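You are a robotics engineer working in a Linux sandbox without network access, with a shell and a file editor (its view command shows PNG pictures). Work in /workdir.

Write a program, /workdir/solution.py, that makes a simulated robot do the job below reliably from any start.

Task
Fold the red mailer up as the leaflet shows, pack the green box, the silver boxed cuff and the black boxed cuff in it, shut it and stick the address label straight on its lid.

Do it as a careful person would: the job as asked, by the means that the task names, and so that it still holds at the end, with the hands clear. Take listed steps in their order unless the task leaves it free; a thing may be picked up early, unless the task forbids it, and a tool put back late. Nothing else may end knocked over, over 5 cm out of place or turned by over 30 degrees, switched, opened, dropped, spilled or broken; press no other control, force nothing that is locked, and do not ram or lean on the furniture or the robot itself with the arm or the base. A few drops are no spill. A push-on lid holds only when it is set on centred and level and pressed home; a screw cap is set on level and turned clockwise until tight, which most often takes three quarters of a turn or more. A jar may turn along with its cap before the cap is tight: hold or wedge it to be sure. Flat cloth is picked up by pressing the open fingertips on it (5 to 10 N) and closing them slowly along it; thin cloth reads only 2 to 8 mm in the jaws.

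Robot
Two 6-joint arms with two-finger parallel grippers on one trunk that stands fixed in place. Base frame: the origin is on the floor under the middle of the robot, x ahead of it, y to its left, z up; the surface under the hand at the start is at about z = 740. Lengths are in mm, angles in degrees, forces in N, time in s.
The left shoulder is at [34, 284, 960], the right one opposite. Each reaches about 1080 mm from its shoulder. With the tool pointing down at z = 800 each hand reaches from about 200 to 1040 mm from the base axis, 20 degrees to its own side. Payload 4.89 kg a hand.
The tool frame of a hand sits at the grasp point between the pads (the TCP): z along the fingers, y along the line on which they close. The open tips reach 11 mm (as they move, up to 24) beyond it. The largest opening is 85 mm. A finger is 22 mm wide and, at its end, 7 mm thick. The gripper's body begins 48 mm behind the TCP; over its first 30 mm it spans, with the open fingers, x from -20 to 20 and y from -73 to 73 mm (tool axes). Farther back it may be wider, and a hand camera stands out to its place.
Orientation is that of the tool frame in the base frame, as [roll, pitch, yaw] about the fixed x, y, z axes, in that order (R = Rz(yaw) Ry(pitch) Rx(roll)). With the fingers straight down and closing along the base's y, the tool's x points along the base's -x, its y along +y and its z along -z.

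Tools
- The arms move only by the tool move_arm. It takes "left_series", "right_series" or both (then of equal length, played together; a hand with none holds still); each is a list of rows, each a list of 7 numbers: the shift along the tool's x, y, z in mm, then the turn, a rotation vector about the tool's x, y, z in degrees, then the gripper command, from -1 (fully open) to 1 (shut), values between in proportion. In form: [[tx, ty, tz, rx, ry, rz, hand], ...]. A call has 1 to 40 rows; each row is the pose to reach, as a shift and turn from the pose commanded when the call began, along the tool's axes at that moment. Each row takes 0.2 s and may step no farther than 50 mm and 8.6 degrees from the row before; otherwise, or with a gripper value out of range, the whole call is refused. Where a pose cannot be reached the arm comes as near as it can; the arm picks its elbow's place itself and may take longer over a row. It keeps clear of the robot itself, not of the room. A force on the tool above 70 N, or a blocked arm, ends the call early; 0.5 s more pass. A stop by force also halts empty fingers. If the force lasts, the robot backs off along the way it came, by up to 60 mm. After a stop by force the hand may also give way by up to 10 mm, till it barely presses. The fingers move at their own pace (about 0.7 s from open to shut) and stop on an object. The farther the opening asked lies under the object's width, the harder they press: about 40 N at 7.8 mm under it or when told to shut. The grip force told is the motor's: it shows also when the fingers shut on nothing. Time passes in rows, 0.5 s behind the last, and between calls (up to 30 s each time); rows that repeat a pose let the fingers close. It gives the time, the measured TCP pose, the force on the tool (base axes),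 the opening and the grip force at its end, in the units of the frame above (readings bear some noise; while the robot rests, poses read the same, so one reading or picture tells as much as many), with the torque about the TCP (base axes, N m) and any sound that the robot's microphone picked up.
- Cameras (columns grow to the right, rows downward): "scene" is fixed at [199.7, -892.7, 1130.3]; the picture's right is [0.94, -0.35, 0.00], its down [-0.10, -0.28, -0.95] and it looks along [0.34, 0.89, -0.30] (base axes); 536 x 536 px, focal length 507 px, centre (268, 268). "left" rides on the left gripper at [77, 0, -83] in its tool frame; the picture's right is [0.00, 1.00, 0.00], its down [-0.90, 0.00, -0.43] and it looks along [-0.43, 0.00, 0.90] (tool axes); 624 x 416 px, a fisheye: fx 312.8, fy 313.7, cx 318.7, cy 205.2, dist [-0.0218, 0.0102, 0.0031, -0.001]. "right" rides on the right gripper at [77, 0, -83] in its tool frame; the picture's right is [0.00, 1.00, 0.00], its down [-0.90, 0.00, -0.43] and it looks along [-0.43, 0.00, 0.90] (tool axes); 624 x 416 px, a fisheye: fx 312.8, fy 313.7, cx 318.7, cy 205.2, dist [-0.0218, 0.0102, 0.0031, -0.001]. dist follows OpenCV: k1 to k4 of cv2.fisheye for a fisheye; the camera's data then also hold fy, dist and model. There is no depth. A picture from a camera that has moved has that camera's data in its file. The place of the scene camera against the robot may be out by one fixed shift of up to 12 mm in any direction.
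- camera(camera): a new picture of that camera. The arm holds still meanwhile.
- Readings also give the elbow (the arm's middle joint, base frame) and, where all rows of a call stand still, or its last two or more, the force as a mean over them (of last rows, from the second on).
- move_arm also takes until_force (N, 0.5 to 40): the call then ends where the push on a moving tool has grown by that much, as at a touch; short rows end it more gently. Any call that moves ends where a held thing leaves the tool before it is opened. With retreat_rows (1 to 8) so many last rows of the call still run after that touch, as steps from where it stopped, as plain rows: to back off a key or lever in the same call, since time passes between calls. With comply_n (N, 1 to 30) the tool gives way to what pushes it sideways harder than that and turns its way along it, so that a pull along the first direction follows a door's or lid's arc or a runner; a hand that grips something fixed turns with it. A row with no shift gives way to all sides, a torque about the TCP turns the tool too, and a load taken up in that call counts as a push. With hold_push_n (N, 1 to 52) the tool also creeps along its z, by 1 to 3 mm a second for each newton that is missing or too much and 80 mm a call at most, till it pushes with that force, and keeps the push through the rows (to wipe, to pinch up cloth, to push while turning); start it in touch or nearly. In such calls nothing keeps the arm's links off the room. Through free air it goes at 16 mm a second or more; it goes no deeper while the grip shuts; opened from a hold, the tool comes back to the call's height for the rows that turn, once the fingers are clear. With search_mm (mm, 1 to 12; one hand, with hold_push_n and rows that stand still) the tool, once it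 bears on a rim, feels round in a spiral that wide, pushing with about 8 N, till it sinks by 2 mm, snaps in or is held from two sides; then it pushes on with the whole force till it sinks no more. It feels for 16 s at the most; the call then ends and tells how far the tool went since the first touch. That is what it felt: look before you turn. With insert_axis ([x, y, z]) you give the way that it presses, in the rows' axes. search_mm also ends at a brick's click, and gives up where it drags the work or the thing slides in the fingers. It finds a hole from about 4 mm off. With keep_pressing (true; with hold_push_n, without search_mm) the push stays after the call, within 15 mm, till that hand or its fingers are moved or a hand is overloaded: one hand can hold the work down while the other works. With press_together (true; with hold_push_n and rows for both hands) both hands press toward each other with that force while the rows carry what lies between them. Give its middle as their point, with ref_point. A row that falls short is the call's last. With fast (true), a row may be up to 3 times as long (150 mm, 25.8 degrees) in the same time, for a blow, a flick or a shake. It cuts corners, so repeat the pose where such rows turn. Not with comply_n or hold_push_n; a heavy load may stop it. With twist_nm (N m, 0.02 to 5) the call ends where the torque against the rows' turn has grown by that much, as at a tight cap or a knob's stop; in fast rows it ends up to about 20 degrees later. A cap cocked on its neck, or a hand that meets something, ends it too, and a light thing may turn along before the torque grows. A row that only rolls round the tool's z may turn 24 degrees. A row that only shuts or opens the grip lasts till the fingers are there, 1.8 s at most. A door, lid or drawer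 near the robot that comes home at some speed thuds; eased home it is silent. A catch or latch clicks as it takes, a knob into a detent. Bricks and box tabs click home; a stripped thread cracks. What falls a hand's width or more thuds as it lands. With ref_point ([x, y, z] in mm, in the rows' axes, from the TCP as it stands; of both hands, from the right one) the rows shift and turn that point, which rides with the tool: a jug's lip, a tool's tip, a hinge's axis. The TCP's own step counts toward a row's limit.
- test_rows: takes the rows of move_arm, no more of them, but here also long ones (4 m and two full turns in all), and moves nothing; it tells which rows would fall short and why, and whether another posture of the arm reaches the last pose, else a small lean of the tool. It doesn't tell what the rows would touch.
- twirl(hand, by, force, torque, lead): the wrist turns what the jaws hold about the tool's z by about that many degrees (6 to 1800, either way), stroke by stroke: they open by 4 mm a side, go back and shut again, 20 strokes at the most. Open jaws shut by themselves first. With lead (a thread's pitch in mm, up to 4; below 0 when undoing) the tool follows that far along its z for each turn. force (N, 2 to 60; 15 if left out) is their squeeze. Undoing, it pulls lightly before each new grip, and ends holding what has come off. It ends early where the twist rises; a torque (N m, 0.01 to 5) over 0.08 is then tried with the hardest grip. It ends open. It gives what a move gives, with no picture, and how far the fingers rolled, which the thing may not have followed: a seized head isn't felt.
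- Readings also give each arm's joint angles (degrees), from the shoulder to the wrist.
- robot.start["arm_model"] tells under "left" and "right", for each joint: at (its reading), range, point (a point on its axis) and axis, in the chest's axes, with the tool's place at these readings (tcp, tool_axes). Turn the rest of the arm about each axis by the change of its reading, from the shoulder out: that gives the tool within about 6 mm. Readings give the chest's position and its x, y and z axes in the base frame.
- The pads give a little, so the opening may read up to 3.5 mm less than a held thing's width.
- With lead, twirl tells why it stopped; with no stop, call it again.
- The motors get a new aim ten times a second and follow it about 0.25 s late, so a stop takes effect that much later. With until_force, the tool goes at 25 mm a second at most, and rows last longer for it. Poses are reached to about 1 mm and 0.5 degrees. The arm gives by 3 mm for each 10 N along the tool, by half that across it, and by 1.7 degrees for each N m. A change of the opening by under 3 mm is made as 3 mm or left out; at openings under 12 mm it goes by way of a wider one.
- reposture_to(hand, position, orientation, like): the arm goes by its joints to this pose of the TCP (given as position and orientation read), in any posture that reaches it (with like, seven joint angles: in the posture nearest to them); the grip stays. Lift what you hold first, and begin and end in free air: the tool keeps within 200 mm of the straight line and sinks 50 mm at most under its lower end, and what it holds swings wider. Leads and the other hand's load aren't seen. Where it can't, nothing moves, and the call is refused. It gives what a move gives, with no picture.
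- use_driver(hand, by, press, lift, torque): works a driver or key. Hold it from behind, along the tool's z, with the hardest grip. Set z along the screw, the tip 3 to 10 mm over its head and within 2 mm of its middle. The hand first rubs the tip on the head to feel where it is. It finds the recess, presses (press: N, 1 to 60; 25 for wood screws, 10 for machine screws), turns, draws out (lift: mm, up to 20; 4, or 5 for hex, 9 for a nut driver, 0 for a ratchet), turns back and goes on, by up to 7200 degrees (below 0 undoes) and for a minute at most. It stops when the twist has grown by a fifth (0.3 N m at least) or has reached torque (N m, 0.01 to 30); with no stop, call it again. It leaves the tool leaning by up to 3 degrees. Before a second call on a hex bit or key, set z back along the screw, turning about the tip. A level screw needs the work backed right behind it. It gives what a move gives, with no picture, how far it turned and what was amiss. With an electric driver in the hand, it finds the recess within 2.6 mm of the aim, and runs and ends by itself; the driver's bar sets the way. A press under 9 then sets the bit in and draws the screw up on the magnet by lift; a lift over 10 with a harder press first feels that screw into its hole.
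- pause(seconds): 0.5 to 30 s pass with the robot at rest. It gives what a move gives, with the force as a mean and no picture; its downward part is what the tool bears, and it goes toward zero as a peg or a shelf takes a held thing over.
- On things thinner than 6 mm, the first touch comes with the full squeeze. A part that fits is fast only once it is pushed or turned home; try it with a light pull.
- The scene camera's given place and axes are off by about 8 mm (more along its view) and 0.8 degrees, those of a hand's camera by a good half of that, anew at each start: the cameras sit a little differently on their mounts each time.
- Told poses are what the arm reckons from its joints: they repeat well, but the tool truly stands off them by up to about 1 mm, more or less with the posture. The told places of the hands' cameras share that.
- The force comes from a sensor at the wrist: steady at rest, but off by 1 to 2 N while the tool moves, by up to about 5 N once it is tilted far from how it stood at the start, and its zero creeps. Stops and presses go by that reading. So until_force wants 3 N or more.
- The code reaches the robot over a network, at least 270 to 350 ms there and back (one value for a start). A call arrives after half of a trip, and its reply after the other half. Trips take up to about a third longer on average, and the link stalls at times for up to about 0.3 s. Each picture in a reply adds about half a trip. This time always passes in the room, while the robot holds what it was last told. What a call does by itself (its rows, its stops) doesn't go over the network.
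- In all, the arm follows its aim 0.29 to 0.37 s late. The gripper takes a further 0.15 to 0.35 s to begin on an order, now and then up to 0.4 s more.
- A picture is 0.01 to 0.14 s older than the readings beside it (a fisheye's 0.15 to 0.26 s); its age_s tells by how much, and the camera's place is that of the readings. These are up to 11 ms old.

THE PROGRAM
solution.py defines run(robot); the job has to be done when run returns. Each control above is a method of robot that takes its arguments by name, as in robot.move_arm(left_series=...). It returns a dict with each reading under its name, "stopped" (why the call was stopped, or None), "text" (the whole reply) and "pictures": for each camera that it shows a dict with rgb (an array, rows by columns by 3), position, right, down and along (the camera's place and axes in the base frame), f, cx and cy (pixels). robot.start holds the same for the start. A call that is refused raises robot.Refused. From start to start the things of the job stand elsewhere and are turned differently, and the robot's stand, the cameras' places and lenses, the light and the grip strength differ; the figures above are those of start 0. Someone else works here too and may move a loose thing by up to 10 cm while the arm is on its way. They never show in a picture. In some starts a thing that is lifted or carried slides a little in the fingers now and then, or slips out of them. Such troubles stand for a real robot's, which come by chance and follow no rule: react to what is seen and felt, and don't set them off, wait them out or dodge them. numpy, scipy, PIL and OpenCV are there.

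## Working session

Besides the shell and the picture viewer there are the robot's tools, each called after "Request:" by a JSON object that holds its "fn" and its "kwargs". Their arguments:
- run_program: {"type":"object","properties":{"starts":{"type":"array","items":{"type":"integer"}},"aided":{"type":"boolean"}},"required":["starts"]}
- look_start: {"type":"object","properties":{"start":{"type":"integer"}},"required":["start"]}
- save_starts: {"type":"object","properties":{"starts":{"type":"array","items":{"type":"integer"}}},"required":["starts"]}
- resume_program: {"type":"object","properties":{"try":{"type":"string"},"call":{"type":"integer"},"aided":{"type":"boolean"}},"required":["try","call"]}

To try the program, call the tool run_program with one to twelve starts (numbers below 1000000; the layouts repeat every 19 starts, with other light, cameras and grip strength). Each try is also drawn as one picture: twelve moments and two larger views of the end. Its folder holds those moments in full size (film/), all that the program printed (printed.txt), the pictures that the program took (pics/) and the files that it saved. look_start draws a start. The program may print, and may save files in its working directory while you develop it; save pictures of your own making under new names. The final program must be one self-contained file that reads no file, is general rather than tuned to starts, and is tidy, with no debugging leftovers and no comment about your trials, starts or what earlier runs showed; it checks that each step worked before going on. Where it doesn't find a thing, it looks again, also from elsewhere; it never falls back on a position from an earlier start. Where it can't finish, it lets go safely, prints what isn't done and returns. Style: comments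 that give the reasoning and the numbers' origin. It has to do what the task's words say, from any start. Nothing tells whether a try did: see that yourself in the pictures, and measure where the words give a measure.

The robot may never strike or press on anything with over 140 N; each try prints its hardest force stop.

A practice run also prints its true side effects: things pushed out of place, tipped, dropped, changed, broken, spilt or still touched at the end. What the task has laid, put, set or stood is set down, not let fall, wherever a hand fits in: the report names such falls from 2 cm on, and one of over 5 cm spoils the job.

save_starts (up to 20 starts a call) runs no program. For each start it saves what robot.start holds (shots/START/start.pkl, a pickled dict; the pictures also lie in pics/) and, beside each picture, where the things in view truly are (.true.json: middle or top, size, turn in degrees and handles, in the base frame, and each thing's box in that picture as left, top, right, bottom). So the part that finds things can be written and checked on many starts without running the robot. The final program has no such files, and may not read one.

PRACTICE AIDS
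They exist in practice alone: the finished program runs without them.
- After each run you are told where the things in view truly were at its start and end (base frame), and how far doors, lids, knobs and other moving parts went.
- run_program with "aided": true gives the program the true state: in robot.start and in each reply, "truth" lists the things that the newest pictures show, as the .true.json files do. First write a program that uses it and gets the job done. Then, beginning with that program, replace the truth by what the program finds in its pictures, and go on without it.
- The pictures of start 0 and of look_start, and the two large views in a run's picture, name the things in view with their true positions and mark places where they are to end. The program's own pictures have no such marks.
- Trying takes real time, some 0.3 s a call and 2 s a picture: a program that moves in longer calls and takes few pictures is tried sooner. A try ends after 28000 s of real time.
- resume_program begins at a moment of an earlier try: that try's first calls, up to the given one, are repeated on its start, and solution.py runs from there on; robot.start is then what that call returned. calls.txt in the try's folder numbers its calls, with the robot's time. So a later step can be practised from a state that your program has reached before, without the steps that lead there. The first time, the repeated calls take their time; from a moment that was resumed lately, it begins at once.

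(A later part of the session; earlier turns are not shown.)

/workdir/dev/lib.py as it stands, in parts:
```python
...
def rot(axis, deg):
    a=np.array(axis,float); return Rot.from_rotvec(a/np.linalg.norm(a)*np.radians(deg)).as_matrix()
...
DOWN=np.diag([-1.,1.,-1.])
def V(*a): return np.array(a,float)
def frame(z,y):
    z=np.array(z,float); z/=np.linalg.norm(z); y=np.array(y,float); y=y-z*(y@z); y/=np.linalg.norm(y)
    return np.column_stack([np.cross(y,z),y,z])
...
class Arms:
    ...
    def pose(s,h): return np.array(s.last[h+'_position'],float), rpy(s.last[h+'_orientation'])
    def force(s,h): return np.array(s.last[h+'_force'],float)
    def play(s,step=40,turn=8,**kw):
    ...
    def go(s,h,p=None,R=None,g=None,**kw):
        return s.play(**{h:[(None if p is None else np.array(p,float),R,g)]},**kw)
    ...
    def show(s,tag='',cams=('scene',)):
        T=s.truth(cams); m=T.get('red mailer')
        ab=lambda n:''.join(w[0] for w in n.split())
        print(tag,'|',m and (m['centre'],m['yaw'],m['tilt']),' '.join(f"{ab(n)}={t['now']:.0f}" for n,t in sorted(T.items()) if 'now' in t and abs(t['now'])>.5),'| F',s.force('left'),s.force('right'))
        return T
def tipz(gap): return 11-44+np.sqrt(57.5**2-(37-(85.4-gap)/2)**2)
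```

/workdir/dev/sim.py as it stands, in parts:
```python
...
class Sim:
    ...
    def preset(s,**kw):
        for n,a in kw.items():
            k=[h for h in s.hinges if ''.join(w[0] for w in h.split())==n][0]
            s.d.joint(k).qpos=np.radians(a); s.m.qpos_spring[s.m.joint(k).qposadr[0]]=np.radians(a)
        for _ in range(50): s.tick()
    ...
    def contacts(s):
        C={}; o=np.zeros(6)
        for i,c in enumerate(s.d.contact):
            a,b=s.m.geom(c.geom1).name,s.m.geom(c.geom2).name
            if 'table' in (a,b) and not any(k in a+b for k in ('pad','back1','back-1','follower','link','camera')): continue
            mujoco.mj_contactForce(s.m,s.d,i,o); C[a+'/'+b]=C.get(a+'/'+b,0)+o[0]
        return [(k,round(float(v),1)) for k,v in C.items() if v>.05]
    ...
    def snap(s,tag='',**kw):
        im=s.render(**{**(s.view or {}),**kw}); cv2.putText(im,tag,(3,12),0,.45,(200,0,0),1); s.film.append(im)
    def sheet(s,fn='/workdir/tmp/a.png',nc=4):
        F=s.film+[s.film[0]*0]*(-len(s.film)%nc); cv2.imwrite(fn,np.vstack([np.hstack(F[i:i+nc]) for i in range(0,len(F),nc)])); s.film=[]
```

View /workdir/tmp/a.png

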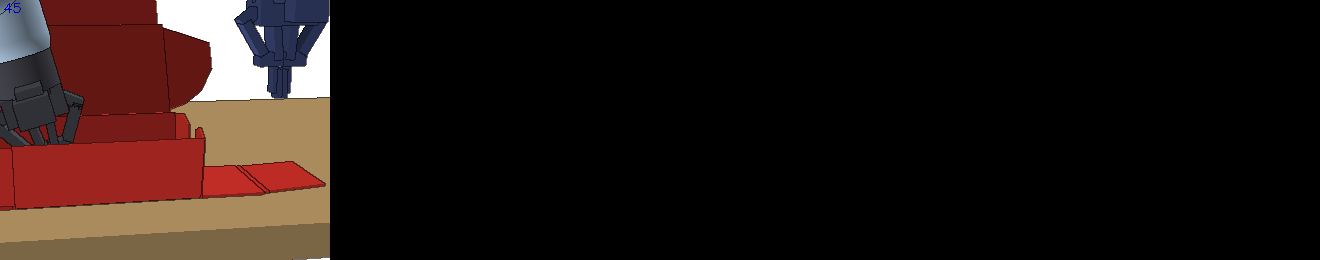

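```bash
cd /workdir; cat > tmp/t.py <<'E'
import sys,time; sys.path.insert(0,'/workdir/dev')
from lib import *; from sim import Sim
import numpy as np
for shrink,pre in ((0,1.),(.04,1.),(.12,1.5),(.3,1.5)):
    S=Sim(0,things=False); S.preset(fw=77,bw=83,rfe=85,rbe=85,l=-10)
    A=Arms(S); o=V(531,-30,740); M=rot(Z,1); s=-1; h='right'
    RL=M@rot(X,-15)@DOWN
    A.go('left',o+M@V(0,60,150),RL,0); A.go('left',o+M@V(0,60,40)); A.go('left',o+M@V(0,60,10),until_force=5)
    A.play(left=[(None,)]*5,hold_push_n=12,keep_pressing=True,insert_axis=list(RL.T@-Z))
    W=lambda x,y,z:o+M@V(x,s*y,z)
    def at(y,z,tilt,g=0,off=7):
        R=M@rot(X,-s*tilt)@DOWN
        return (W(0,y,z)-R@V(0,-s*off,tipz(g)),R,g)
    A.play(**{h:[at(290,120,0),at(285,20,0),at(285,.3,0),at(275-pre,.3,0)]}); print(A.force(h))
    old=S.row_end
    def re():
        old(); print('   ',[round(S.ang('right '+n)) for n in ('outer wall','wall top','inner wall')],S.H[h]['F'],end='')
    S.row_end=re
    A.play(**{h:[at(113+(162-pre-a*shrink)*np.cos(np.radians(a)),.3+(162-pre-a*shrink)*np.sin(np.radians(a)),0) for a in np.arange(4,41,4)]}); print()
E
python tmp/t.py
```

```text
[ 0.1 -3.4  0.6]
    [0, 1, 1] [ 0.1 -4.4 -0.4]    [0, 5, 5] [ 0.1 -3.4  0.2]    [2, 7, 7] [ 0.  -1.1  0. ]    [4, 7, 7] [ 0.  -0.3 -0. ]    [0, 2, 2] [ 0. -0.  0.]    [0, 0, 0] [ 0. -0.  0.]    [0, 0, 0] [ 0. -0.  0.]    [0, 0, 0] [ 0. -0.  0.]    [0, 0, 0] [ 0. -0.  0.]    [0, 0, 0] [ 0. -0.  0.]    [0, 0, 0] [-0.  0.  0.]
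[ 0.1 -3.4  0.6]
    [0, 1, 1] [ 0.1 -4.8 -0.4]    [0, 5, 5] [ 0.1 -3.9  0.2]    [1, 8, 8] [ 0.  -1.2  0.1]    [4, 9, 9] [ 0.  -0.7 -0. ]    [0, 2, 3] [ 0. -0.  0.]    [0, 1, 1] [ 0. -0.  0.]    [0, 0, 0] [ 0. -0.  0.]    [0, 0, 0] [ 0. -0.  0.]    [0, 0, 0] [ 0. -0.  0.]    [0, 0, 0] [ 0. -0.  0.]    [0, 0, 0] [-0.  0.  0.]
[ 0.1 -5.4  0.9]
    [0, 1, 1] [ 0.1 -6.6 -0.4]    [0, 5, 6] [ 0.1 -6.7  0.7]    [0, 8, 10] [ 0.  -3.3  0.7]    [1, 11, 13] [ 0.  -1.   0.1]    [3, 8, 8] [-0. -0.  0.]    [0, 3, 4] [ 0. -0.  0.]    [0, 2, 3] [ 0. -0.  0.]    [0, 2, 2] [ 0. -0.  0.]    [0, 1, 2] [ 0. -0.  0.]    [0, 1, 2] [ 0. -0.  0.]    [0, 1, 2] [-0.  0.  0.]
[ 0.1 -5.4  0.9]
    [0, 1, 1] [ 0.1 -7.5 -0.4]    [0, 5, 6] [ 0.1 -9.4  1.1]    [0, 7, 11] [ 0.1 -8.7  2.3]    [0, 10, 17] [ 0.1 -4.7  1.8]    [0, 14, 20] [ 0.  -1.   0.2]    [2, 16, 20] [ 0.1 -0.8  0.2]    [0, 7, 10] [ 0. -0.  0.]    [0, 5, 8] [ 0. -0.  0.]    [0, 5, 7] [ 0. -0.  0.]    [0, 4, 6] [ 0. -0.  0.]    [0, 4, 6] [-0.  0.  0.]
```

```bash
cd /workdir; cat > tmp/t.py <<'E'
import sys,time; sys.path.insert(0,'/workdir/dev')
from lib import *; from sim import Sim
import numpy as np
def trial(flap,n,top,shrink,pre,mu=.7,kk=1.,imp=10,z0=.3,r=None,hold=20):
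    S=Sim(0,things=False,mu_pad=mu,kk=kk); S.m.opt.impratio=imp
    A=Arms(S); o=V(531,-30,740); M=rot(Z,1); h='right'
    A.go('left',o+M@V(20,0,150),M@rot(Z,-90)@DOWN,60); A.go('left',o+M@V(20,0,25)); A.go('left',o+M@V(20,0,5),until_force=5)
    A.play(left=[(None,)]*8,hold_push_n=hold,keep_pressing=True)
    E,u,r0,names={'f':(V(-145.5,-20,0),X,79,['front wall']),'s':(V(0,-275,0),Y,80,['right outer wall','right wall top','right inner wall']),'t':(V(347,0,0),-X,72,['back wall','lid','tuck flap'])}[flap]
    r=r or r0
    R=M@frame(-Z,u if flap=='s' else -X); sg=np.sign((M@u)@R[:,1])
    at=lambda d,z:(o+M@(E+u*d+Z*z)-R@V(0,7*sg,tipz(0)),R,0)
    A.play(**{h:[at(-10,120),at(-10,20),at(-10,z0),at(-1,z0)]}); d=-1
    while -A.force(h)@M@u<pre and d<10: d+=.5; A.play(right=[at(d,z0)])
    old=S.row_end; log=[]
    def re(): old(); log.append((sum(S.ang(k) for k in names),np.linalg.norm(S.H[h]['F'])))
    S.row_end=re
    A.play(**{h:[at(d+r-(r-shrink*k/n)*np.cos(np.radians(top*k/n)),z0+(r-shrink*k/n)*np.sin(np.radians(top*k/n))) for k in range(1,n+1)]})
    print(flap,n,top,shrink,pre,mu,kk,imp,'|',' '.join(f'{a:.0f}({b:.0f})' for a,b in log),[round(S.ang(k)) for k in names],S.notes)
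for imp in (10,1):
  for kk in (1,2):
    trial('f',8,35,3,4,imp=imp,kk=kk); trial('f',3,35,3,4,imp=imp,kk=kk);
for fl in 'st':
  for sh in (1,3,6):
    trial(fl,4,50,sh,5); trial(fl,4,50,sh,5,imp=1)
E
python tmp/t.py
```

```text
f 8 35 3 4 0.7 1 10 | 1(6) 5(9) 10(10) 14(12) 19(13) 23(15) 28(16) 32(17) 35(15) [35] {}
f 3 35 3 4 0.7 1 10 | 4(10) 15(15) 27(19) 35(14) [35] {}
f 8 35 3 4 0.7 2 10 | 1(6) 5(9) 10(10) 14(12) 19(13) 23(15) 28(16) 32(17) 35(15) [35] {}
f 3 35 3 4 0.7 2 10 | 4(10) 15(15) 27(19) 35(14) [35] {}
f 8 35 3 4 0.7 1 1 | 2(6) 5(8) 10(9) 14(10) 18(11) 22(12) 27(13) 31(13) 17(1) [17] {}
f 3 35 3 4 0.7 1 1 | 4(10) 15(15) 26(18) 34(11) [34] {}
f 8 35 3 4 0.7 2 1 | 2(5) 5(7) 9(9) 14(10) 18(11) 22(12) 26(13) 12(1) 11(0) [11] {}
f 3 35 3 4 0.7 2 1 | 4(9) 14(14) 26(18) 14(0) [14] {}
s 4 50 1 5 0.7 1.0 10 | 4(10) 17(14) 30(15) 44(13) 53(6) [0, 8, 45] {}
s 4 50 1 5 0.7 1.0 1 | 4(9) 16(13) 30(13) 43(12) 51(5) [0, 9, 41] {}
s 4 50 3 5 0.7 1.0 10 | 4(11) 16(16) 30(18) 44(17) 53(10) [0, 0, 53] {}
s 4 50 3 5 0.7 1.0 1 | 4(10) 16(14) 30(17) 43(15) 51(8) [0, 2, 49] {}
s 4 50 6 5 0.7 1.0 10 | 4(12) 16(19) 31(23) 45(25) 53(18) [0, 0, 54] {}
s 4 50 6 5 0.7 1.0 1 | 4(11) 16(17) 30(20) 43(22) 51(15) [0, 0, 51] {}
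t 4 50 1 5 0.7 1.0 10 | 3(10) 16(13) 29(15) 43(16) 51(9) [0, 0, 51] {'right unreachable': 159.9}
t 4 50 1 5 0.7 1.0 1 | 3(9) 16(12) 29(14) 41(14) 49(7) [0, 0, 49] {'right unreachable': 159.9}
t 4 50 3 5 0.7 1.0 10 | 3(11) 16(15) 29(19) 43(21) 51(15) [0, 0, 51] {'right unreachable': 159.9}
t 4 50 3 5 0.7 1.0 1 | 3(10) 16(14) 29(18) 41(19) 49(13) [0, 0, 49] {'right unreachable': 159.9}
t 4 50 6 5 0.7 1.0 10 | 3(12) 16(18) 29(25) 42(29) 51(24) [0, 0, 51] {'right unreachable': 159.9}
t 4 50 6 5 0.7 1.0 1 | 3(12) 16(17) 28(23) 41(26) 48(21) [0, 0, 48] {'right unreachable': 159.9}
```

```bash
cd /workdir; cat > dev/job.py <<'E'
HAND={1:'left',-1:'right'}
def cs(a): return np.cos(np.radians(a)),np.sin(np.radians(a))
class Job(Arms):
    def __init__(s,robot):
        super().__init__(robot); s.hook=None; s.z0={'left':0.,'right':0.}
    def look(s,tag='',cams=('scene',)):
        T=s.show(tag,cams); m=T.get('red mailer')
        if m and m['tilt']<3: s.o=V(*m['centre'][:2],740); s.M=rot(Z,m['yaw']+90)
        if s.hook: s.hook(tag)
        s.T=T; return T
    def tip(s,p,R,g=0,off=(0,0)):
        """waypoint that puts the point off (tool x, y) of the fingertips' plane at p; p, R in the mailer frame"""
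        R=s.M@R; return (s.o+s.M@V(*p)-R@V(*off,tipz(g)),R,g)
    def where(s,h,off=(0,0)):
        p,R=s.pose(h); return s.M.T@(p+R@V(*off,tipz(min(85,s.last[h+'_finger_gap'])))-s.o)
    def run(s,h,ws,**kw): return s.play(**{h:ws},**kw)
    def rise(s,h,z=150):
        p,R=s.cmd[h]; s.go(h,V(p[0],p[1],max(p[2],740+z)))
    def hold(s,h,x,y,R,g=0,n=15):
        s.run(h,[s.tip((x,y,120),R,g),s.tip((x,y,16),R,g)])
        s.run(h,[s.tip((x,y,-6),R,g)],until_force=5)
        s.run(h,[(None,)]*6,hold_push_n=n,keep_pressing=True,insert_axis=[float(v) for v in (s.M@R).T@-Z])
    def rub(s,h,E,u,r,R,pre=6,top=48,n=4,shrink=2):
        off=(0,7*np.sign(u@R[:,1])); at=lambda d,z:s.tip(E+u*d+Z*z,R,0,off)
        s.run(h,[at(-8,120),at(-8,8)]); s.run(h,[at(-8,-6)],until_force=3); z0=s.where(h,off)[2]+.3
        s.run(h,[at(-6,z0+.8),at(-3,z0)]); d=-3; F0=s.force(h)
        while -(s.force(h)-F0)@s.M@u<pre and d<10: d+=1; s.run(h,[at(d,z0)])
        print('   rub z0',round(z0,1),'d',d,s.where(h,off),s.force(h))
        s.run(h,[at(d+r-(r-shrink*k/n)*cs(top*k/n)[0],z0+(r-shrink*k/n)*cs(top*k/n)[1]) for k in range(1,n+1)],turn=8)
    def ear(s,sd,e,wall,top=160,z=22,r=45):
        """sd side, e=-1 front +1 back"""
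        h=HAND[sd]; c,sn=cs(wall); up=V(e*c,0,sn); inn=V(-e*sn,0,c); H=V(e*66.5,sd*110,1.5)
        def at(a,zz=z,rr=r):
            c,sn=cs(a); d=V(0,sd,0)*c+inn*sn; nrm=V(0,sd,0)*sn-inn*c
            R=rot(Y,-e*np.interp(a,[60,150],[0,18]))@rot(X,-sd*np.interp(a,[60,150],[42,20]))@DOWN
            p=H+up*zz+d*rr+nrm*(1.5+11*abs(nrm[0])+5*abs(nrm[1])); p[2]=zz
            return s.tip(p,R)
        s.run(h,[at(-40,110,r+60),at(-40)]+[at(a) for a in np.arange(-30,top+1,10)],step=30)
        return at
    def straddle(s,sd,depth=38):
        h=HAND[sd]; R=DOWN
        def at(y,z,g): return s.tip((0,sd*y,z),R,g,(0,-sd*g/2))
        return at
E
cat > tmp/t.py <<'E'
import sys,time; sys.path.insert(0,'/workdir/dev')
exec(open('/workdir/dev/lib.py').read()+open('/workdir/dev/job.py').read())
from sim import Sim
S=Sim(0,things=False,kk=1.2); S.m.opt.impratio=1; S.preset(fw=80,bw=88,l=-10)
J=Job(S)
def hook(t): S.snap(t,az=150,el=25,at=(0,70,70)); print('     ',S.contacts())
J.look(); J.hook=hook
J.hold('right',0,-45,DOWN,0)
for e in (-1,1):
    at=J.ear(1,e,82); J.look('ear'); J.run('left',[at(120),at(120,130)]); J.look('back')
J.rub('left',V(0,275,0),-Y,80,DOWN); J.look('rub')
at=J.straddle(1)
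J.run('left',[J.tip((0,196+64*cs(a)[0]+1.5*cs(a)[1],64*cs(a)[1]),DOWN,0,(0,-7)) for a in (60,75,90,105,120,135)]); J.look('135')
J.rise('left',130); J.look('rest')
G=lambda y,z,g:J.tip((0,y,z),DOWN,g)
J.run('left',[G(212,110,70),G(212,55,70),G(197,45,0),G(197,45,0)]); J.look('grip')
J.run('left',[G(113+84*cs(a)[0],45+80*cs(a)[1],0) for a in range(10,91,10)]); J.look('up')
J.run('left',[G(113,125,50),G(120,180,70)]); J.look('free')
J.run('left',[at(200,175,85),at(200,125,85)]+[at(108-50*cs(b)[0],82+50*cs(b)[1],85 if b>30 else 60) for b in (100,80,60,40,20,0)]); J.look('flat')
J.run('left',[at(60,45,60)]); J.look('down')
J.run('left',[at(116-g,42,g) for g in (50,40,30,20,10)]+[at(110,42,0)]*2); J.look('pinch'); print(J.last['left_finger_gap'])
S.sheet(); print(S.notes)
E
python tmp/t.py
```

```text
 | ([531.0, -30.0, 741.5], -89.0, 0) bw=87 fw=80 l=-11 | F [0. 0. 0.] [0. 0. 0.]
ear | ([531.3, -30.9, 741.6], -89.1, 0) bw=86 fw=73 lfe=155 l=-12 | F [1.5 1.  0.9] [-0.6 -0.8 15.1]
      [('right pad1/floor', 7.9), ('right pad-1/floor', 7.6), ('left pad-1/left front ear', 2.0)]
back | ([531.1, -30.9, 741.6], -89.0, 0) bw=86 fw=80 lfe=86 l=-12 | F [-0.   0.   0.1] [-0.  -0.1 15. ]
      [('right pad1/floor', 7.7), ('right pad-1/floor', 7.4)]
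ear | ([531.2, -31.8, 741.6], -89.1, 0) bw=79 fw=80 lbe=157 lfe=85 llw=-5 l=-12 | F [-1.6  1.1  1. ] [ 0.7 -0.9 15.1]
      [('right pad1/floor', 7.8), ('right pad-1/floor', 7.9), ('left pad-1/left back ear', 2.0)]
back | ([531.4, -31.8, 741.6], -89.3, 0) bw=85 fw=80 lbe=87 lfe=85 llw=-5 l=-12 | F [0.  0.  0.1] [ 0.1 -0.1 14.9]
      [('right pad1/floor', 7.8), ('right pad-1/floor', 7.6)]
   rub z0 0.3 d 7 [ -0.  269.1   0.2] [-0.1  6.  -0. ]
rub | ([531.5, -38.6, 741.7], -89.3, 0) bw=86 fw=80 lbe=87 lfe=85 liw=28 llw=-5 lwt=23 l=-12 | F [-0.   0.9  0.4] [ 0.  -0.9 15. ]
      [('right pad1/floor', 7.8), ('right pad-1/floor', 7.5), ('left pad-1/left inner wall', 0.9), ('left back-1/left inner wall', 0.4)]
135 | ([531.6, -39.2, 741.7], -89.3, 0) bw=86 fw=80 lbe=87 lfe=85 liw=88 llw=-5 lwt=52 l=-12 | F [-0.   0.6  1. ] [ 0.  -0.2 15. ]
      [('right pad1/floor', 7.7), ('right pad-1/floor', 7.4), ('left pad-1/left inner wall', 1.1)]
rest | ([531.6, -39.2, 741.7], -89.3, 0) bw=86 fw=80 lbe=87 lfe=85 liw=59 llw=-5 low=6 lwt=26 l=-12 | F [ 0.  -0.   0.1] [ 0.  -0.1 15. ]
      [('right pad1/floor', 7.7), ('right pad-1/floor', 7.4)]
grip | ([531.6, -39.5, 741.6], -89.3, 0) bw=86 fw=80 lbe=87 lfe=85 liw=57 llw=-5 low=4 lwt=28 l=-12 | F [-0.   1.1  0.2] [ 0.  -1.1 14.9]
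      [('right pad1/floor', 7.8), ('right pad-1/floor', 7.5), ('left pad1/left inner wall', 40.3), ('left pad-1/left inner wall', 39.8)]
up | ([531.6, -40.1, 741.7], -89.3, 0) bw=86 fw=80 lbe=98 lfe=94 liw=26 llw=-5 low=91 lwt=-26 l=-12 | F [-0.   4.  -2.2] [ 0.  -2.3 15. ]
      [('right pad1/floor', 7.8), ('right pad-1/floor', 7.5), ('left back ear/left outer wall', 0.7), ('left pad1/left inner wall', 43.5), ('left pad-1/left inner wall', 41.2)]
free | ([531.6, -40.0, 741.6], -89.3, 0) bw=86 fw=80 lbe=87 lfe=85 liw=58 llw=-5 low=47 lwt=-12 l=-12 | F [-0.  0.  0.] [ 0.  -0.1 15. ]
      [('right pad1/floor', 7.7), ('right pad-1/floor', 7.4)]
flat | ([531.6, -40.1, 741.5], -89.3, 0) bw=86 fw=82 lbe=87 lfe=90 liw=79 llw=-5 low=49 lwt=35 l=-12 | F [-0.   0.7  4. ] [ 0.  -0.3 15. ]
      [('right pad1/floor', 7.5), ('right pad-1/floor', 7.5), ('left front ear/left inner wall', 2.7), ('left pad1/left inner wall', 4.0)]
down | ([531.7, -43.0, 741.3], -89.3, 0) bw=91 fw=89 lbe=109 lfe=109 liw=34 llw=-5 low=37 lwt=87 l=-11 | F [-0.4 29.5 74.5] [ 0.2 -9.8 15.3]
      [('right pad1/floor', 1.3), ('right pad-1/floor', 0.1), ('left front ear/left inner wall', 23.0), ('left back ear/left inner wall', 31.6), ('left pad1/left inner wall', 77.5)]Traceback (most recent call last):
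  File "/workdir/tmp/t.py", line 21, in <module>
    J.run('left',[at(116-g,42,g) for g in (50,40,30,20,10)]+[at(110,42,0)]*2); J.look('pinch'); print(J.last['left_finger_gap'])
    ~~~~~^^^^^^^^^^^^^^^^^^^^^^^^^^^^^^^^^^^^^^^^^^^^^^^^^^^^^^^^^^^^^^^^^^^^
  File "<string>", line 78, in run
  File "<string>", line 47, in play
RuntimeError: force above 70
```

View /workdir/tmp/a.png

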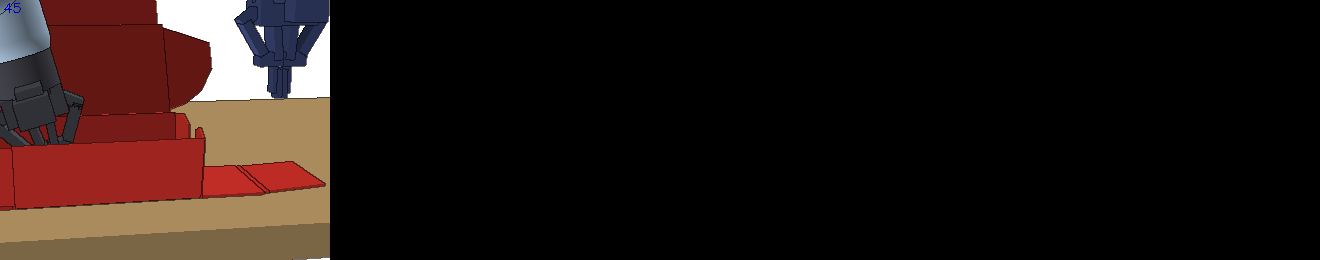

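```bash
cd /workdir; cat > dev/rep.py <<'E'
import sys,time,traceback,atexit; sys.path.insert(0,'/workdir/dev')
exec(open('/workdir/dev/lib.py').read()+open('/workdir/dev/job.py').read())
from sim import Sim
def setup(view=None,layout=0,imp=2,pre={},**kw):
    S=Sim(layout,**{'things':False,'kk':1.2,**kw}); S.m.opt.impratio=imp; S.preset(**pre); J=Job(S); J.look()
    def hook(t):
        if view is not None: S.snap(t,**view)
        print('      ',[c for c in S.contacts() if not c[0].endswith('/floor') or 'pad' not in c[0]])
    J.hook=hook
    if view is not None: atexit.register(lambda:(S.film and S.sheet(),print(S.notes)))
    return S,J
E
cat > tmp/t.py <<'E'
exec(open('/workdir/dev/rep.py').read())
S,J=setup(dict(az=172,el=20,at=(0,90,80),fov=380),pre=dict(fw=80,bw=88,l=-10,lfe=85,lbe=85,low=47,lwt=15,liw=30))
J.hold('right',0,-45,DOWN,0)
def two(yo,zo,tilt,g,sd=1):
    R=rot(X,-sd*tilt)@DOWN; return J.tip((0,sd*yo,zo),R,g,(0,sd*g/2))
def inner(y,z,tilt,g,sd=1):
    R=rot(X,-sd*tilt)@DOWN; return J.tip((0,sd*y,z),R,g,(0,-sd*(g/2+7)))
J.run('left',[inner(200,170,0,50),inner(200,45,0,50),inner(170,45,0,50),inner(150,58,0,50),inner(132,64,0,50),inner(115,66,0,50)]); J.look('up')
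J.run('left',[inner(114,75,15,50),inner(108,88,30,50),inner(100,98,45,50)]); J.look('tilt')
J.run('left',[two(115,58,45,55)]); J.look('two')
for t,g,z in ((35,60,60),(20,60,62),(10,55,58),(0,50,48),(0,35,44),(0,20,42)):
    J.run('left',[two(114.5,z,t,g)]); J.look(f'{t} {g}')
J.run('left',[two(109.5,42,0,0)]*2); J.look('pinch'); print(J.last['left_finger_gap'])
E
python tmp/t.py
```

```text
 | ([531.0, -30.0, 741.5], -89.0, 0) bw=87 fw=80 lbe=85 lfe=85 liw=30 low=46 lwt=15 l=-11 | F [0. 0. 0.] [0. 0. 0.]
up | ([531.1, -30.9, 741.6], -89.0, 0) bw=85 fw=79 lbe=105 lfe=98 liw=31 low=92 lwt=16 l=-12 | F [-0.1  7.7 -1.3] [ 0.1 -3.5 15. ]
       [('left front ear/left outer wall', 1.5), ('left back ear/left outer wall', 4.1), ('left back-1/left outer wall', 7.9)]
tilt | ([531.3, -35.4, 741.7], -88.7, 0) bw=85 fw=79 lbe=89 lfe=89 liw=34 low=86 lwt=23 l=-12 | F [0.  1.  0.7] [ 0.  -0.6 16.1]
       [('left front ear/left outer wall', 0.1), ('left back ear/left outer wall', 0.1), ('left pad-1/left inner wall', 1.2)]
two | ([531.3, -35.5, 741.7], -88.7, 0) bw=85 fw=80 lbe=90 lfe=91 liw=45 low=89 lwt=32 l=-12 | F [0.  1.2 0.9] [ 0.  -0.6 15. ]
       [('left front ear/left wall top', 0.3), ('left back ear/left outer wall', 0.2), ('left pad1/left outer wall', 1.0), ('left pad-1/left inner wall', 0.9)]
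35 60 | ([531.3, -35.5, 741.7], -88.7, 0) bw=86 fw=80 lbe=90 lfe=93 liw=48 low=90 lwt=34 l=-12 | F [-0.   1.2  0.8] [ 0.  -0.6 14.9]
       [('left front ear/left wall top', 0.3), ('left back ear/left wall top', 0.2), ('left pad1/left outer wall', 1.0), ('left pad-1/left inner wall', 0.9)]
20 60 | ([531.3, -35.6, 741.6], -88.7, 0) bw=86 fw=80 lbe=90 lfe=94 liw=52 low=90 lwt=43 l=-12 | F [-0.   1.3  1. ] [ 0.  -0.6 15. ]
       [('left front ear/left wall top', 0.4), ('left back ear/left wall top', 0.2), ('left pad1/left outer wall', 1.1), ('left pad-1/left inner wall', 1.0)]
10 55 | ([531.3, -35.8, 741.6], -88.7, 0) bw=86 fw=82 lbe=90 lfe=94 liw=62 low=89 lwt=50 l=-12 | F [-0.   1.4  2. ] [ 0.  -0.8 15. ]
       [('left front ear/left wall top', 1.4), ('left front ear/left inner wall', 2.0), ('left back ear/left wall top', 0.3), ('left pad1/left outer wall', 1.3), ('left pad-1/left inner wall', 1.5)]
0 50 | ([531.3, -35.9, 741.5], -88.7, 0) bw=86 fw=84 lbe=91 lfe=94 liw=75 low=90 lwt=56 l=-12 | F [-0.   0.9  2.3] [ 0.  -0.9 15. ]
       [('left front ear/left wall top', 2.6), ('left front ear/left inner wall', 1.9), ('left back ear/left wall top', 0.5), ('left pad1/left outer wall', 1.8), ('left pad-1/left inner wall', 1.5)]
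0 35 | ([531.3, -36.8, 741.5], -88.7, 0) bw=86 fw=86 lbe=91 lfe=91 liw=84 low=89 lwt=63 l=-12 | F [0.  0.8 2.3] [ 0.1 -2.6 15. ]
       [('left front ear/left wall top', 2.6), ('left front ear/left inner wall', 1.2), ('left back ear/left wall top', 0.6), ('left pad1/left outer wall', 2.0), ('left pad-1/left inner wall', 1.8)]
0 20 | ([531.3, -37.4, 741.5], -88.7, 0) bw=87 fw=87 lbe=91 lfe=91 liw=96 low=89 lwt=70 l=-12 | F [-0.   0.7  3.1] [ 0.1 -2.6 15. ]
       [('left front ear/left wall top', 2.3), ('left front ear/left inner wall', 0.6), ('left back ear/left wall top', 1.0), ('left back ear/left inner wall', 0.1), ('left pad1/left outer wall', 3.1), ('left pad-1/left inner wall', 2.3)]
pinch | ([531.4, -38.0, 741.5], -88.7, 0) bw=88 fw=88 lbe=90 lfe=90 liw=124 low=90 lwt=56 l=-12 | F [-0.   0.8  2.7] [ 0. -2. 15.]
       [('left front ear/left outer wall', 5.5), ('left front ear/left wall top', 1.3), ('left front ear/left inner wall', 5.6), ('left back ear/left outer wall', 7.7), ('left back ear/left wall top', 0.8), ('left back ear/left inner wall', 11.0), ('left pad1/left outer wall', 41.3), ('left pad-1/left inner wall', 40.1)]
8.188696590704996
{'touch left follower-1/left inner wall': 0.8}
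```

View /workdir/tmp/a.png

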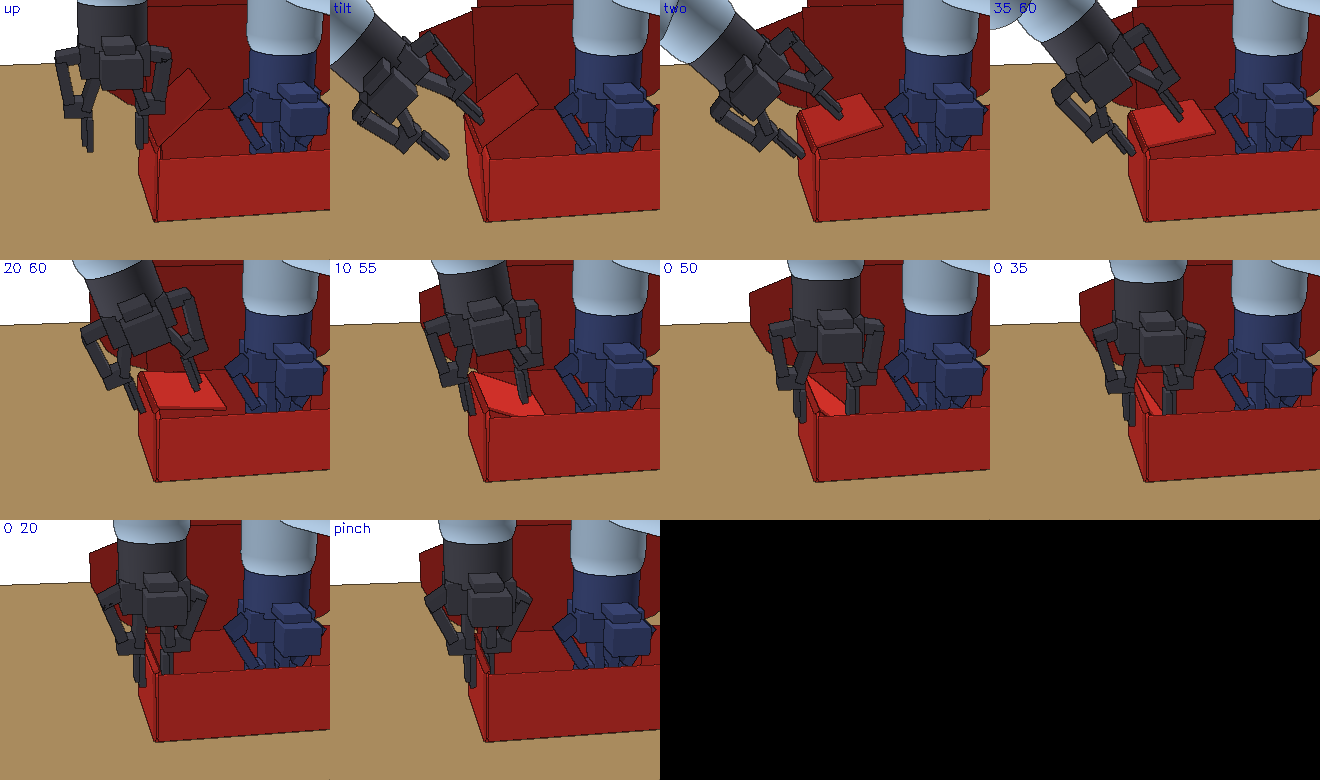

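```bash
cd /workdir; cat >> dev/job.py <<'E'
    def two(s,sd,yo,zo,tilt,g):
        return s.tip((0,sd*yo,zo),rot(X,-sd*tilt)@DOWN,g,(0,sd*g/2))
    def inner(s,sd,y,z,tilt,g):
        return s.tip((0,sd*y,z),rot(X,-sd*tilt)@DOWN,g,(0,-sd*(g/2+7)))
E
cat > tmp/e.py <<'E'
def run(robot,J=None):
    J=J or Job(robot); J.look('start')
    J.run('right',[(J.cmd['right'][0]+V(-30,0,20),)]); J.rise('right'); J.rise('left')
    J.run('left',[J.tip((0,180,170),DOWN)])
    J.hold('right',0,-45,DOWN,0,20); J.look('held')
    at=J.ear(1,-1,70); J.look('ear',('scene','left')); J.run('left',[at(120),at(120,130)]); J.look('back',('scene','left'))
    J.rub('left',V(-15,277,0),-Y,80,DOWN); J.look('rub',('scene','left'))
    J.run('left',[J.tip((0,196+64*cs(a)[0]+1.5*cs(a)[1],64*cs(a)[1]),DOWN,0,(0,-7)) for a in (60,75,90,105,120)]); J.look('120',('scene','left'))
    J.rise('left',130); J.look('rest',('scene','left'))
E
cat dev/lib.py dev/job.py tmp/e.py > solution.py
cat > tmp/t.py <<'E'
exec(open('/workdir/dev/rep.py').read()); exec(open('/workdir/tmp/e.py').read())
S,J=setup(dict(az=172,el=20,at=(0,90,80),fov=380),pre=dict(fw=70),things=True); run(S,J)
E
python tmp/t.py | tail -4
```

```text
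       [('left back-1/left inner wall', 0.8)]
rest | ([532.8, -33.3, 741.6], -90.3, 0) fw=70 lfe=86 liw=60 low=4 lwt=19 | F [ 0. -0.  0.] [ 0.3 -0.3 20.1]
       []
{'touch left follower-1/left front ear': 0.8}
```

Request:
{"fn": "resume_program", "kwargs": {"try": "016_start0", "call": 52, "aided": true}}

```text
start 0: the program ran to its end; ended at 139 s after 34 calls; force stops 0; side effects: po mailer is still touched; picture: runs/018_start0/film.png
truly, at the start (base frame, mm): red mailer middle [531.0, -30.0, 741.0], turned -89.0 degrees; green box middle [397.0, 284.0, 751.0], turned -23.0 degrees; red mailer inside top [535.0, -30.0, 743.0], turned -89.0 degrees; boxed cuff middle [547.0, -377.0, 774.0], turned 65.0 degrees; boxed cuff middle [730.0, -280.0, 774.0], turned -57.0 degrees; address label middle [614.0, 282.0, 815.0], turned -61.0 degrees; red mailer right inner wall middle [537.0, -268.0, 741.0], turned to 0.0 degrees (shut 90.0, open 0.0); label feeder middle [643.0, 298.0, 777.0], turned -61.0 degrees; red mailer right wall top middle [536.0, -226.0, 741.0], turned to 0.0 degrees (shut 90.0, open 0.0); red mailer left back ear middle [632.0, 113.0, 741.0], turned to 0.0 degrees (shut 90.0, open 0.0); red mailer right outer wall middle [535.0, -183.0, 741.0], turned to -0.0 degrees (shut 90.0, open 0.0); red mailer left lid wing middle [738.0, 107.0, 741.0], turned to 0.0 degrees (shut 90.0, open 0.0); red mailer left wall top middle [526.0, 166.0, 741.0], turned to 0.0 degrees (shut 90.0, open 0.0); red mailer left inner wall middle [525.0, 208.0, 741.0], turned to 0.0 degrees (shut 90.0, open 0.0); red mailer right front ear middle [430.0, -173.0, 741.0], turned to -0.0 degrees (shut 90.0, open 0.0); red mailer left outer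 wall middle [527.0, 123.0, 741.0], turned to -0.0 degrees (shut 90.0, open 0.0)
truly, at the end (base frame, mm): red mailer middle [542.0, -40.0, 741.0], turned -90.0 degrees; green box middle [397.0, 284.0, 751.0], turned -23.0 degrees; red mailer inside top [546.0, -40.0, 743.0], turned -90.0 degrees; boxed cuff middle [547.0, -377.0, 774.0], turned 65.0 degrees; boxed cuff middle [730.0, -280.0, 774.0], turned -57.0 degrees; address label middle [614.0, 282.0, 815.0], turned -61.0 degrees; red mailer front wall middle [457.0, -39.0, 776.0], turned to 62.5 degrees (shut 90.0, open 0.0); red mailer left inner wall middle [542.0, 178.0, 777.0], turned to 56.5 degrees (shut 90.0, open 0.0); red mailer back wall middle [648.0, -40.0, 741.0], turned to -0.0 degrees (shut 90.0, open 0.0); red mailer left front ear middle [485.0, 72.0, 789.0], turned to 87.0 degrees (shut 90.0, open 0.0); red mailer right outer wall middle [542.0, -193.0, 742.0], turned to 0.0 degrees (shut 90.0, open 0.0); red mailer left wall top middle [542.0, 156.0, 742.0], turned to 5.7 degrees (shut 90.0, open 0.0); red mailer left outer wall middle [542.0, 113.0, 742.0], turned to 0.0 degrees (shut 90.0, open 0.0); red mailer right front ear middle [457.0, -180.0, 775.0], turned to -0.0 degrees (shut 90.0, open 0.0); red mailer right back ear middle [646.0, -180.0, 742.0], turned to 0.0 degrees (shut 90.0, open 0.0); red mailer right wall top middle [542.0, -235.0, 742.0], turned to -0.0 degrees (shut 90.0, open 0.0)
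truly, parts that move: red mailer right inner wall turns from 90 (shut) to 0 (open) degrees: 0 at the start, 0 to 0 on the way, -0 at the end; red mailer right wall top turns from 90 (shut) to 0 (open) degrees: 0 at the start, 0 to 0 on the way, -0 at the end; red mailer left back ear turns from 90 (shut) to 0 (open) degrees: 0 at the start, 0 to 0 on the way, 0 at the end; red mailer right outer wall turns from 90 (shut) to 0 (open) degrees: -0 at the start, -0 to -0 on the way, 0 at the end; red mailer left lid wing turns from 90 (shut) to 0 (open) degrees: 0 at the start, 0 to 0 on the way, 0 at the end; red mailer left wall top turns from 90 (shut) to 0 (open) degrees: 0 at the start, 0 to 18.8 on the way, 5.7 at the end; red mailer left inner wall turns from 90 (shut) to 0 (open) degrees: 0 at the start, 0 to 116.6 on the way, 56.5 at the end; red mailer right front ear turns from 90 (shut) to 0 (open) degrees: -0 at the start, -0 to -0 on the way, -0 at the end
start | ([539.0, -30.0, 741.0], -89.0, 0) fw=70 | F [ 4.   3.  14.9] [ 2.  -1.1 -1.1]
held | ([539.0, -30.0, 741.0], -89.0, 0) fw=70 | F [ 0.1 -0.5 -0.2] [-4.7 -2.8 19.6]
ear | ([539.0, -30.0, 741.0], -89.0, 0) fw=64 lfe=161 | F [0.2 1.9 0.6] [-4.2 -2.1 19.5]
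back | ([539.0, -30.0, 741.0], -89.0, 0) fw=62 lfe=87 | F [ 0.1  1.6 -0.4] [-4.5 -2.2 19.7]
   rub z0 -0.2 d 4 [-14.6 274.7  -0.3] [0.4 6.5 1.5]
rub | ([539.0, -32.0, 741.0], -88.0, 0) fw=62 lfe=87 liw=29 lwt=19 | F [-0.4  5.7  3.8] [-4.  -3.5 19. ]
120 | ([542.0, -40.0, 741.0], -90.0, 0) fw=62 lfe=87 liw=106 lwt=12 | F [-4.4 -8.2 19.5] [-0.6 -6.2 21. ]
rest | ([542.0, -40.0, 741.0], -90.0, 0) fw=62 lfe=87 liw=56 lwt=6 | F [-0.6 -0.6  0.2] [ 1.3 -4.5 18.5]
```

```bash
cd /workdir; cat > tmp/e.py <<'E'
def run(robot,J=None):
    J=J or Job(robot); C=('scene','left'); J.look('start')
    G=lambda y,z,g:J.tip((0,y,z),DOWN,g)
    J.run('left',[G(215,110,70),G(215,55,70),G(205,50,35),G(198,50,0),G(198,50,0)]); J.look('grip',C)
    J.run('left',[G(113+85*cs(a)[0],50+80*cs(a)[1],0) for a in range(10,91,10)]); J.look('up',C)
    J.run('left',[G(113,130,50),G(130,180,70)]); J.look('free',C)
    i=lambda *a:J.inner(1,*a); two=lambda *a:J.two(1,*a)
    J.run('left',[i(200,170,0,50),i(200,45,0,50),i(170,45,0,50),i(150,58,0,50),i(132,64,0,50),i(118,66,0,50)]); J.look('up',C)
    J.run('left',[i(116,75,15,50),i(108,88,30,50),i(100,98,45,50),two(115,58,45,55)]); J.look('two',C)
    for t,g,z in ((20,60,62),(10,55,58),(0,50,48),(0,35,44),(0,20,42)):
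        J.run('left',[two(114.5,z,t,g)]); J.look(f'{t} {g}',C); print(J.last['left_finger_gap'],J.last['left_finger_force'])
    r=J.run('left',[two(109.5,42,0,0)]*2); print(r['text'][-300:]); J.look('pinch',C); print(J.last['left_finger_gap'])
    r=J.run('left',[two(125,50,0,30)]*2); J.look('open',C)
E
cat dev/lib.py dev/job.py tmp/e.py > solution.py; tail -1 runs/018_start0/calls.txt
```

```text
86 138.9 s camera
```

Request:
{"fn": "resume_program", "kwargs": {"try": "018_start0", "call": 86, "aided": true}}

```text
start 0: the program crashed; ended at 169 s after 29 calls; force stops 1, the hardest at 70 N; side effects: po mailer is still touched; po mailer left side is still touched; po mailer left inner is still touched; picture: runs/019_start0/film.png
truly, at the start (base frame, mm): red mailer middle [531.0, -30.0, 741.0], turned -89.0 degrees; green box middle [397.0, 284.0, 751.0], turned -23.0 degrees; red mailer inside top [535.0, -30.0, 743.0], turned -89.0 degrees; boxed cuff middle [547.0, -377.0, 774.0], turned 65.0 degrees; boxed cuff middle [730.0, -280.0, 774.0], turned -57.0 degrees; address label middle [614.0, 282.0, 815.0], turned -61.0 degrees; red mailer right inner wall middle [537.0, -268.0, 741.0], turned to 0.0 degrees (shut 90.0, open 0.0); label feeder middle [643.0, 298.0, 777.0], turned -61.0 degrees; red mailer right wall top middle [536.0, -226.0, 741.0], turned to 0.0 degrees (shut 90.0, open 0.0); red mailer left back ear middle [632.0, 113.0, 741.0], turned to 0.0 degrees (shut 90.0, open 0.0); red mailer right outer wall middle [535.0, -183.0, 741.0], turned to -0.0 degrees (shut 90.0, open 0.0); red mailer left lid wing middle [738.0, 107.0, 741.0], turned to 0.0 degrees (shut 90.0, open 0.0); red mailer left wall top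 middle [526.0, 166.0, 741.0], turned to 0.0 degrees (shut 90.0, open 0.0); red mailer left inner wall middle [525.0, 208.0, 741.0], turned to 0.0 degrees (shut 90.0, open 0.0); red mailer right front ear middle [430.0, -173.0, 741.0], turned to -0.0 degrees (shut 90.0, open 0.0); red mailer left outer wall middle [527.0, 123.0, 741.0], turned to -0.0 degrees (shut 90.0, open 0.0)
truly, at the end (base frame, mm): red mailer middle [544.0, -37.0, 741.0], turned -90.0 degrees; green box middle [397.0, 284.0, 751.0], turned -23.0 degrees; red mailer inside top [548.0, -37.0, 743.0], turned -90.0 degrees; boxed cuff middle [547.0, -377.0, 774.0], turned 65.0 degrees; boxed cuff middle [730.0, -280.0, 774.0], turned -57.0 degrees; address label middle [614.0, 282.0, 815.0], turned -61.0 degrees; red mailer left wall top middle [544.0, 74.0, 824.0], turned to 6.0 degrees (shut 90.0, open 0.0); red mailer left inner wall middle [544.0, 36.0, 815.0], turned to 100.4 degrees (shut 90.0, open 0.0); red mailer left outer wall middle [544.0, 75.0, 781.0], turned to 91.5 degrees (shut 90.0, open 0.0); red mailer left front ear middle [488.0, 71.0, 789.0], turned to 92.8 degrees (shut 90.0, open 0.0); red mailer front wall middle [460.0, -37.0, 777.0], turned to 63.1 degrees (shut 90.0, open 0.0); red mailer right outer wall middle [544.0, -190.0, 742.0], turned to 0.0 degrees (shut 90.0, open 0.0); red mailer back wall middle [650.0, -37.0, 742.0], turned to 0.0 degrees (shut 90.0, open 0.0); red mailer right front ear middle [460.0, -177.0, 776.0], turned to -0.0 degrees (shut 90.0, open 0.0); red mailer left back ear middle [649.0, 103.0, 742.0], turned to 0.1 degrees (shut 90.0, open 0.0); red mailer right back ear middle [649.0, -178.0, 742.0], turned to 0.1 degrees (shut 90.0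, open 0.0)
truly, parts that move: red mailer right inner wall turns from 90 (shut) to 0 (open) degrees: 0 at the start, 0 to 0 on the way, -0 at the end; red mailer right wall top turns from 90 (shut) to 0 (open) degrees: 0 at the start, 0 to 0 on the way, -0 at the end; red mailer left back ear turns from 90 (shut) to 0 (open) degrees: 0 at the start, 0 to 0.1 on the way, 0.1 at the end; red mailer right outer wall turns from 90 (shut) to 0 (open) degrees: -0 at the start, -0 to -0 on the way, 0 at the end; red mailer left lid wing turns from 90 (shut) to 0 (open) degrees: 0 at the start, 0 to 0 on the way, 0 at the end; red mailer left wall top turns from 90 (shut) to 0 (open) degrees: 0 at the start, 0 to 18.8 on the way, 6 at the end; red mailer left inner wall turns from 90 (shut) to 0 (open) degrees: 0 at the start, -2 to 116.6 on the way, 100.4 at the end; red mailer right front ear turns from 90 (shut) to 0 (open) degrees: -0 at the start, -0 to -0 on the way, -0 at the end
start | ([542.0, -40.0, 741.0], -90.0, 0) fw=62 lfe=87 liw=56 lwt=6 | F [-0.4 -0.6  0.2] [ 0.7 -4.3 18.9]
grip | ([542.0, -40.0, 741.0], -90.0, 0) fw=62 lfe=87 liw=80 low=1 lwt=9 | F [-0.2  3.1  0.1] [ 0.6 -4.2 18.8]
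up | ([542.0, -40.0, 741.0], -90.0, 0) fw=62 lfe=90 liw=-2 low=90 lwt=2 | F [-1.6  1.   7.8] [-0.7 -6.8 21.2]
free | ([542.0, -39.0, 741.0], -90.0, 0) fw=62 lfe=87 liw=30 low=43 lwt=6 | F [-0.1 -0.3  0.2] [ 0.5 -4.7 18.7]
up | ([542.0, -39.0, 741.0], -90.0, 0) fw=62 lfe=115 liw=115 low=46 lwt=14 | F [-0.4  1.3  1.8] [ 1.  -3.7 18.5]
two | ([542.0, -39.0, 741.0], -90.0, 0) fw=62 lfe=88 liw=70 low=88 lwt=7 | F [-0.4  2.7  0.9] [ 0.4 -4.5 18.9]
20 60 | ([542.0, -39.0, 741.0], -90.0, 0) fw=62 lfe=89 liw=86 low=89 lwt=10 | F [0.7 1.5 0.5] [ 0.9 -3.6 18.6]
60.1 0.5
10 55 | ([542.0, -39.0, 741.0], -90.0, 0) fw=63 lfe=91 liw=97 low=90 lwt=9 | F [-2.   0.2  8.7] [ 0.9 -3.9 18.7]
55.7 2.7
0 50 | ([542.0, -39.0, 741.0], -90.0, 0) fw=63 lfe=91 liw=102 low=90 lwt=7 | F [-8.2  1.7 37. ] [ 1.9 -3.8 19.7]
56.3 28.4
0 35 | ([542.0, -39.0, 741.0], -90.0, 0) fw=63 lfe=90 liw=103 low=90 lwt=6 | F [ -9.4 -15.6  45.1] [ 2.1 -3.7 19.5]
50.8 38.8
Traceback (most recent call last):
  File "solution.py", line 120, in run
    J.run('left',[two(114.5,z,t,g)]); J.look(f'{t} {g}',C); print(J.last['left_finger_gap'],J.last['left_finger_force'])
    ~~~~~^^^^^^^^^^^^^^^^^^^^^^^^^^^
  File "solution.py", line 78, in run
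    def run(s,h,ws,**kw): return s.play(**{h:ws},**kw)
                                 ~~~~~~^^^^^^^^^^^^^^^
  File "solution.py", line 47, in play
    if 'as much as was asked' not in s.last['stopped']: raise RuntimeError(s.last['stopped'])
                                                        ^^^^^^^^^^^^^^^^^^^^^^^^^^^^^^^^^^^^^
RuntimeError: stopped in row 1 (right hand): the force on the tool passed its limit at 70 N (the readings are from after the stop); the commanded pose is now the measured one
```

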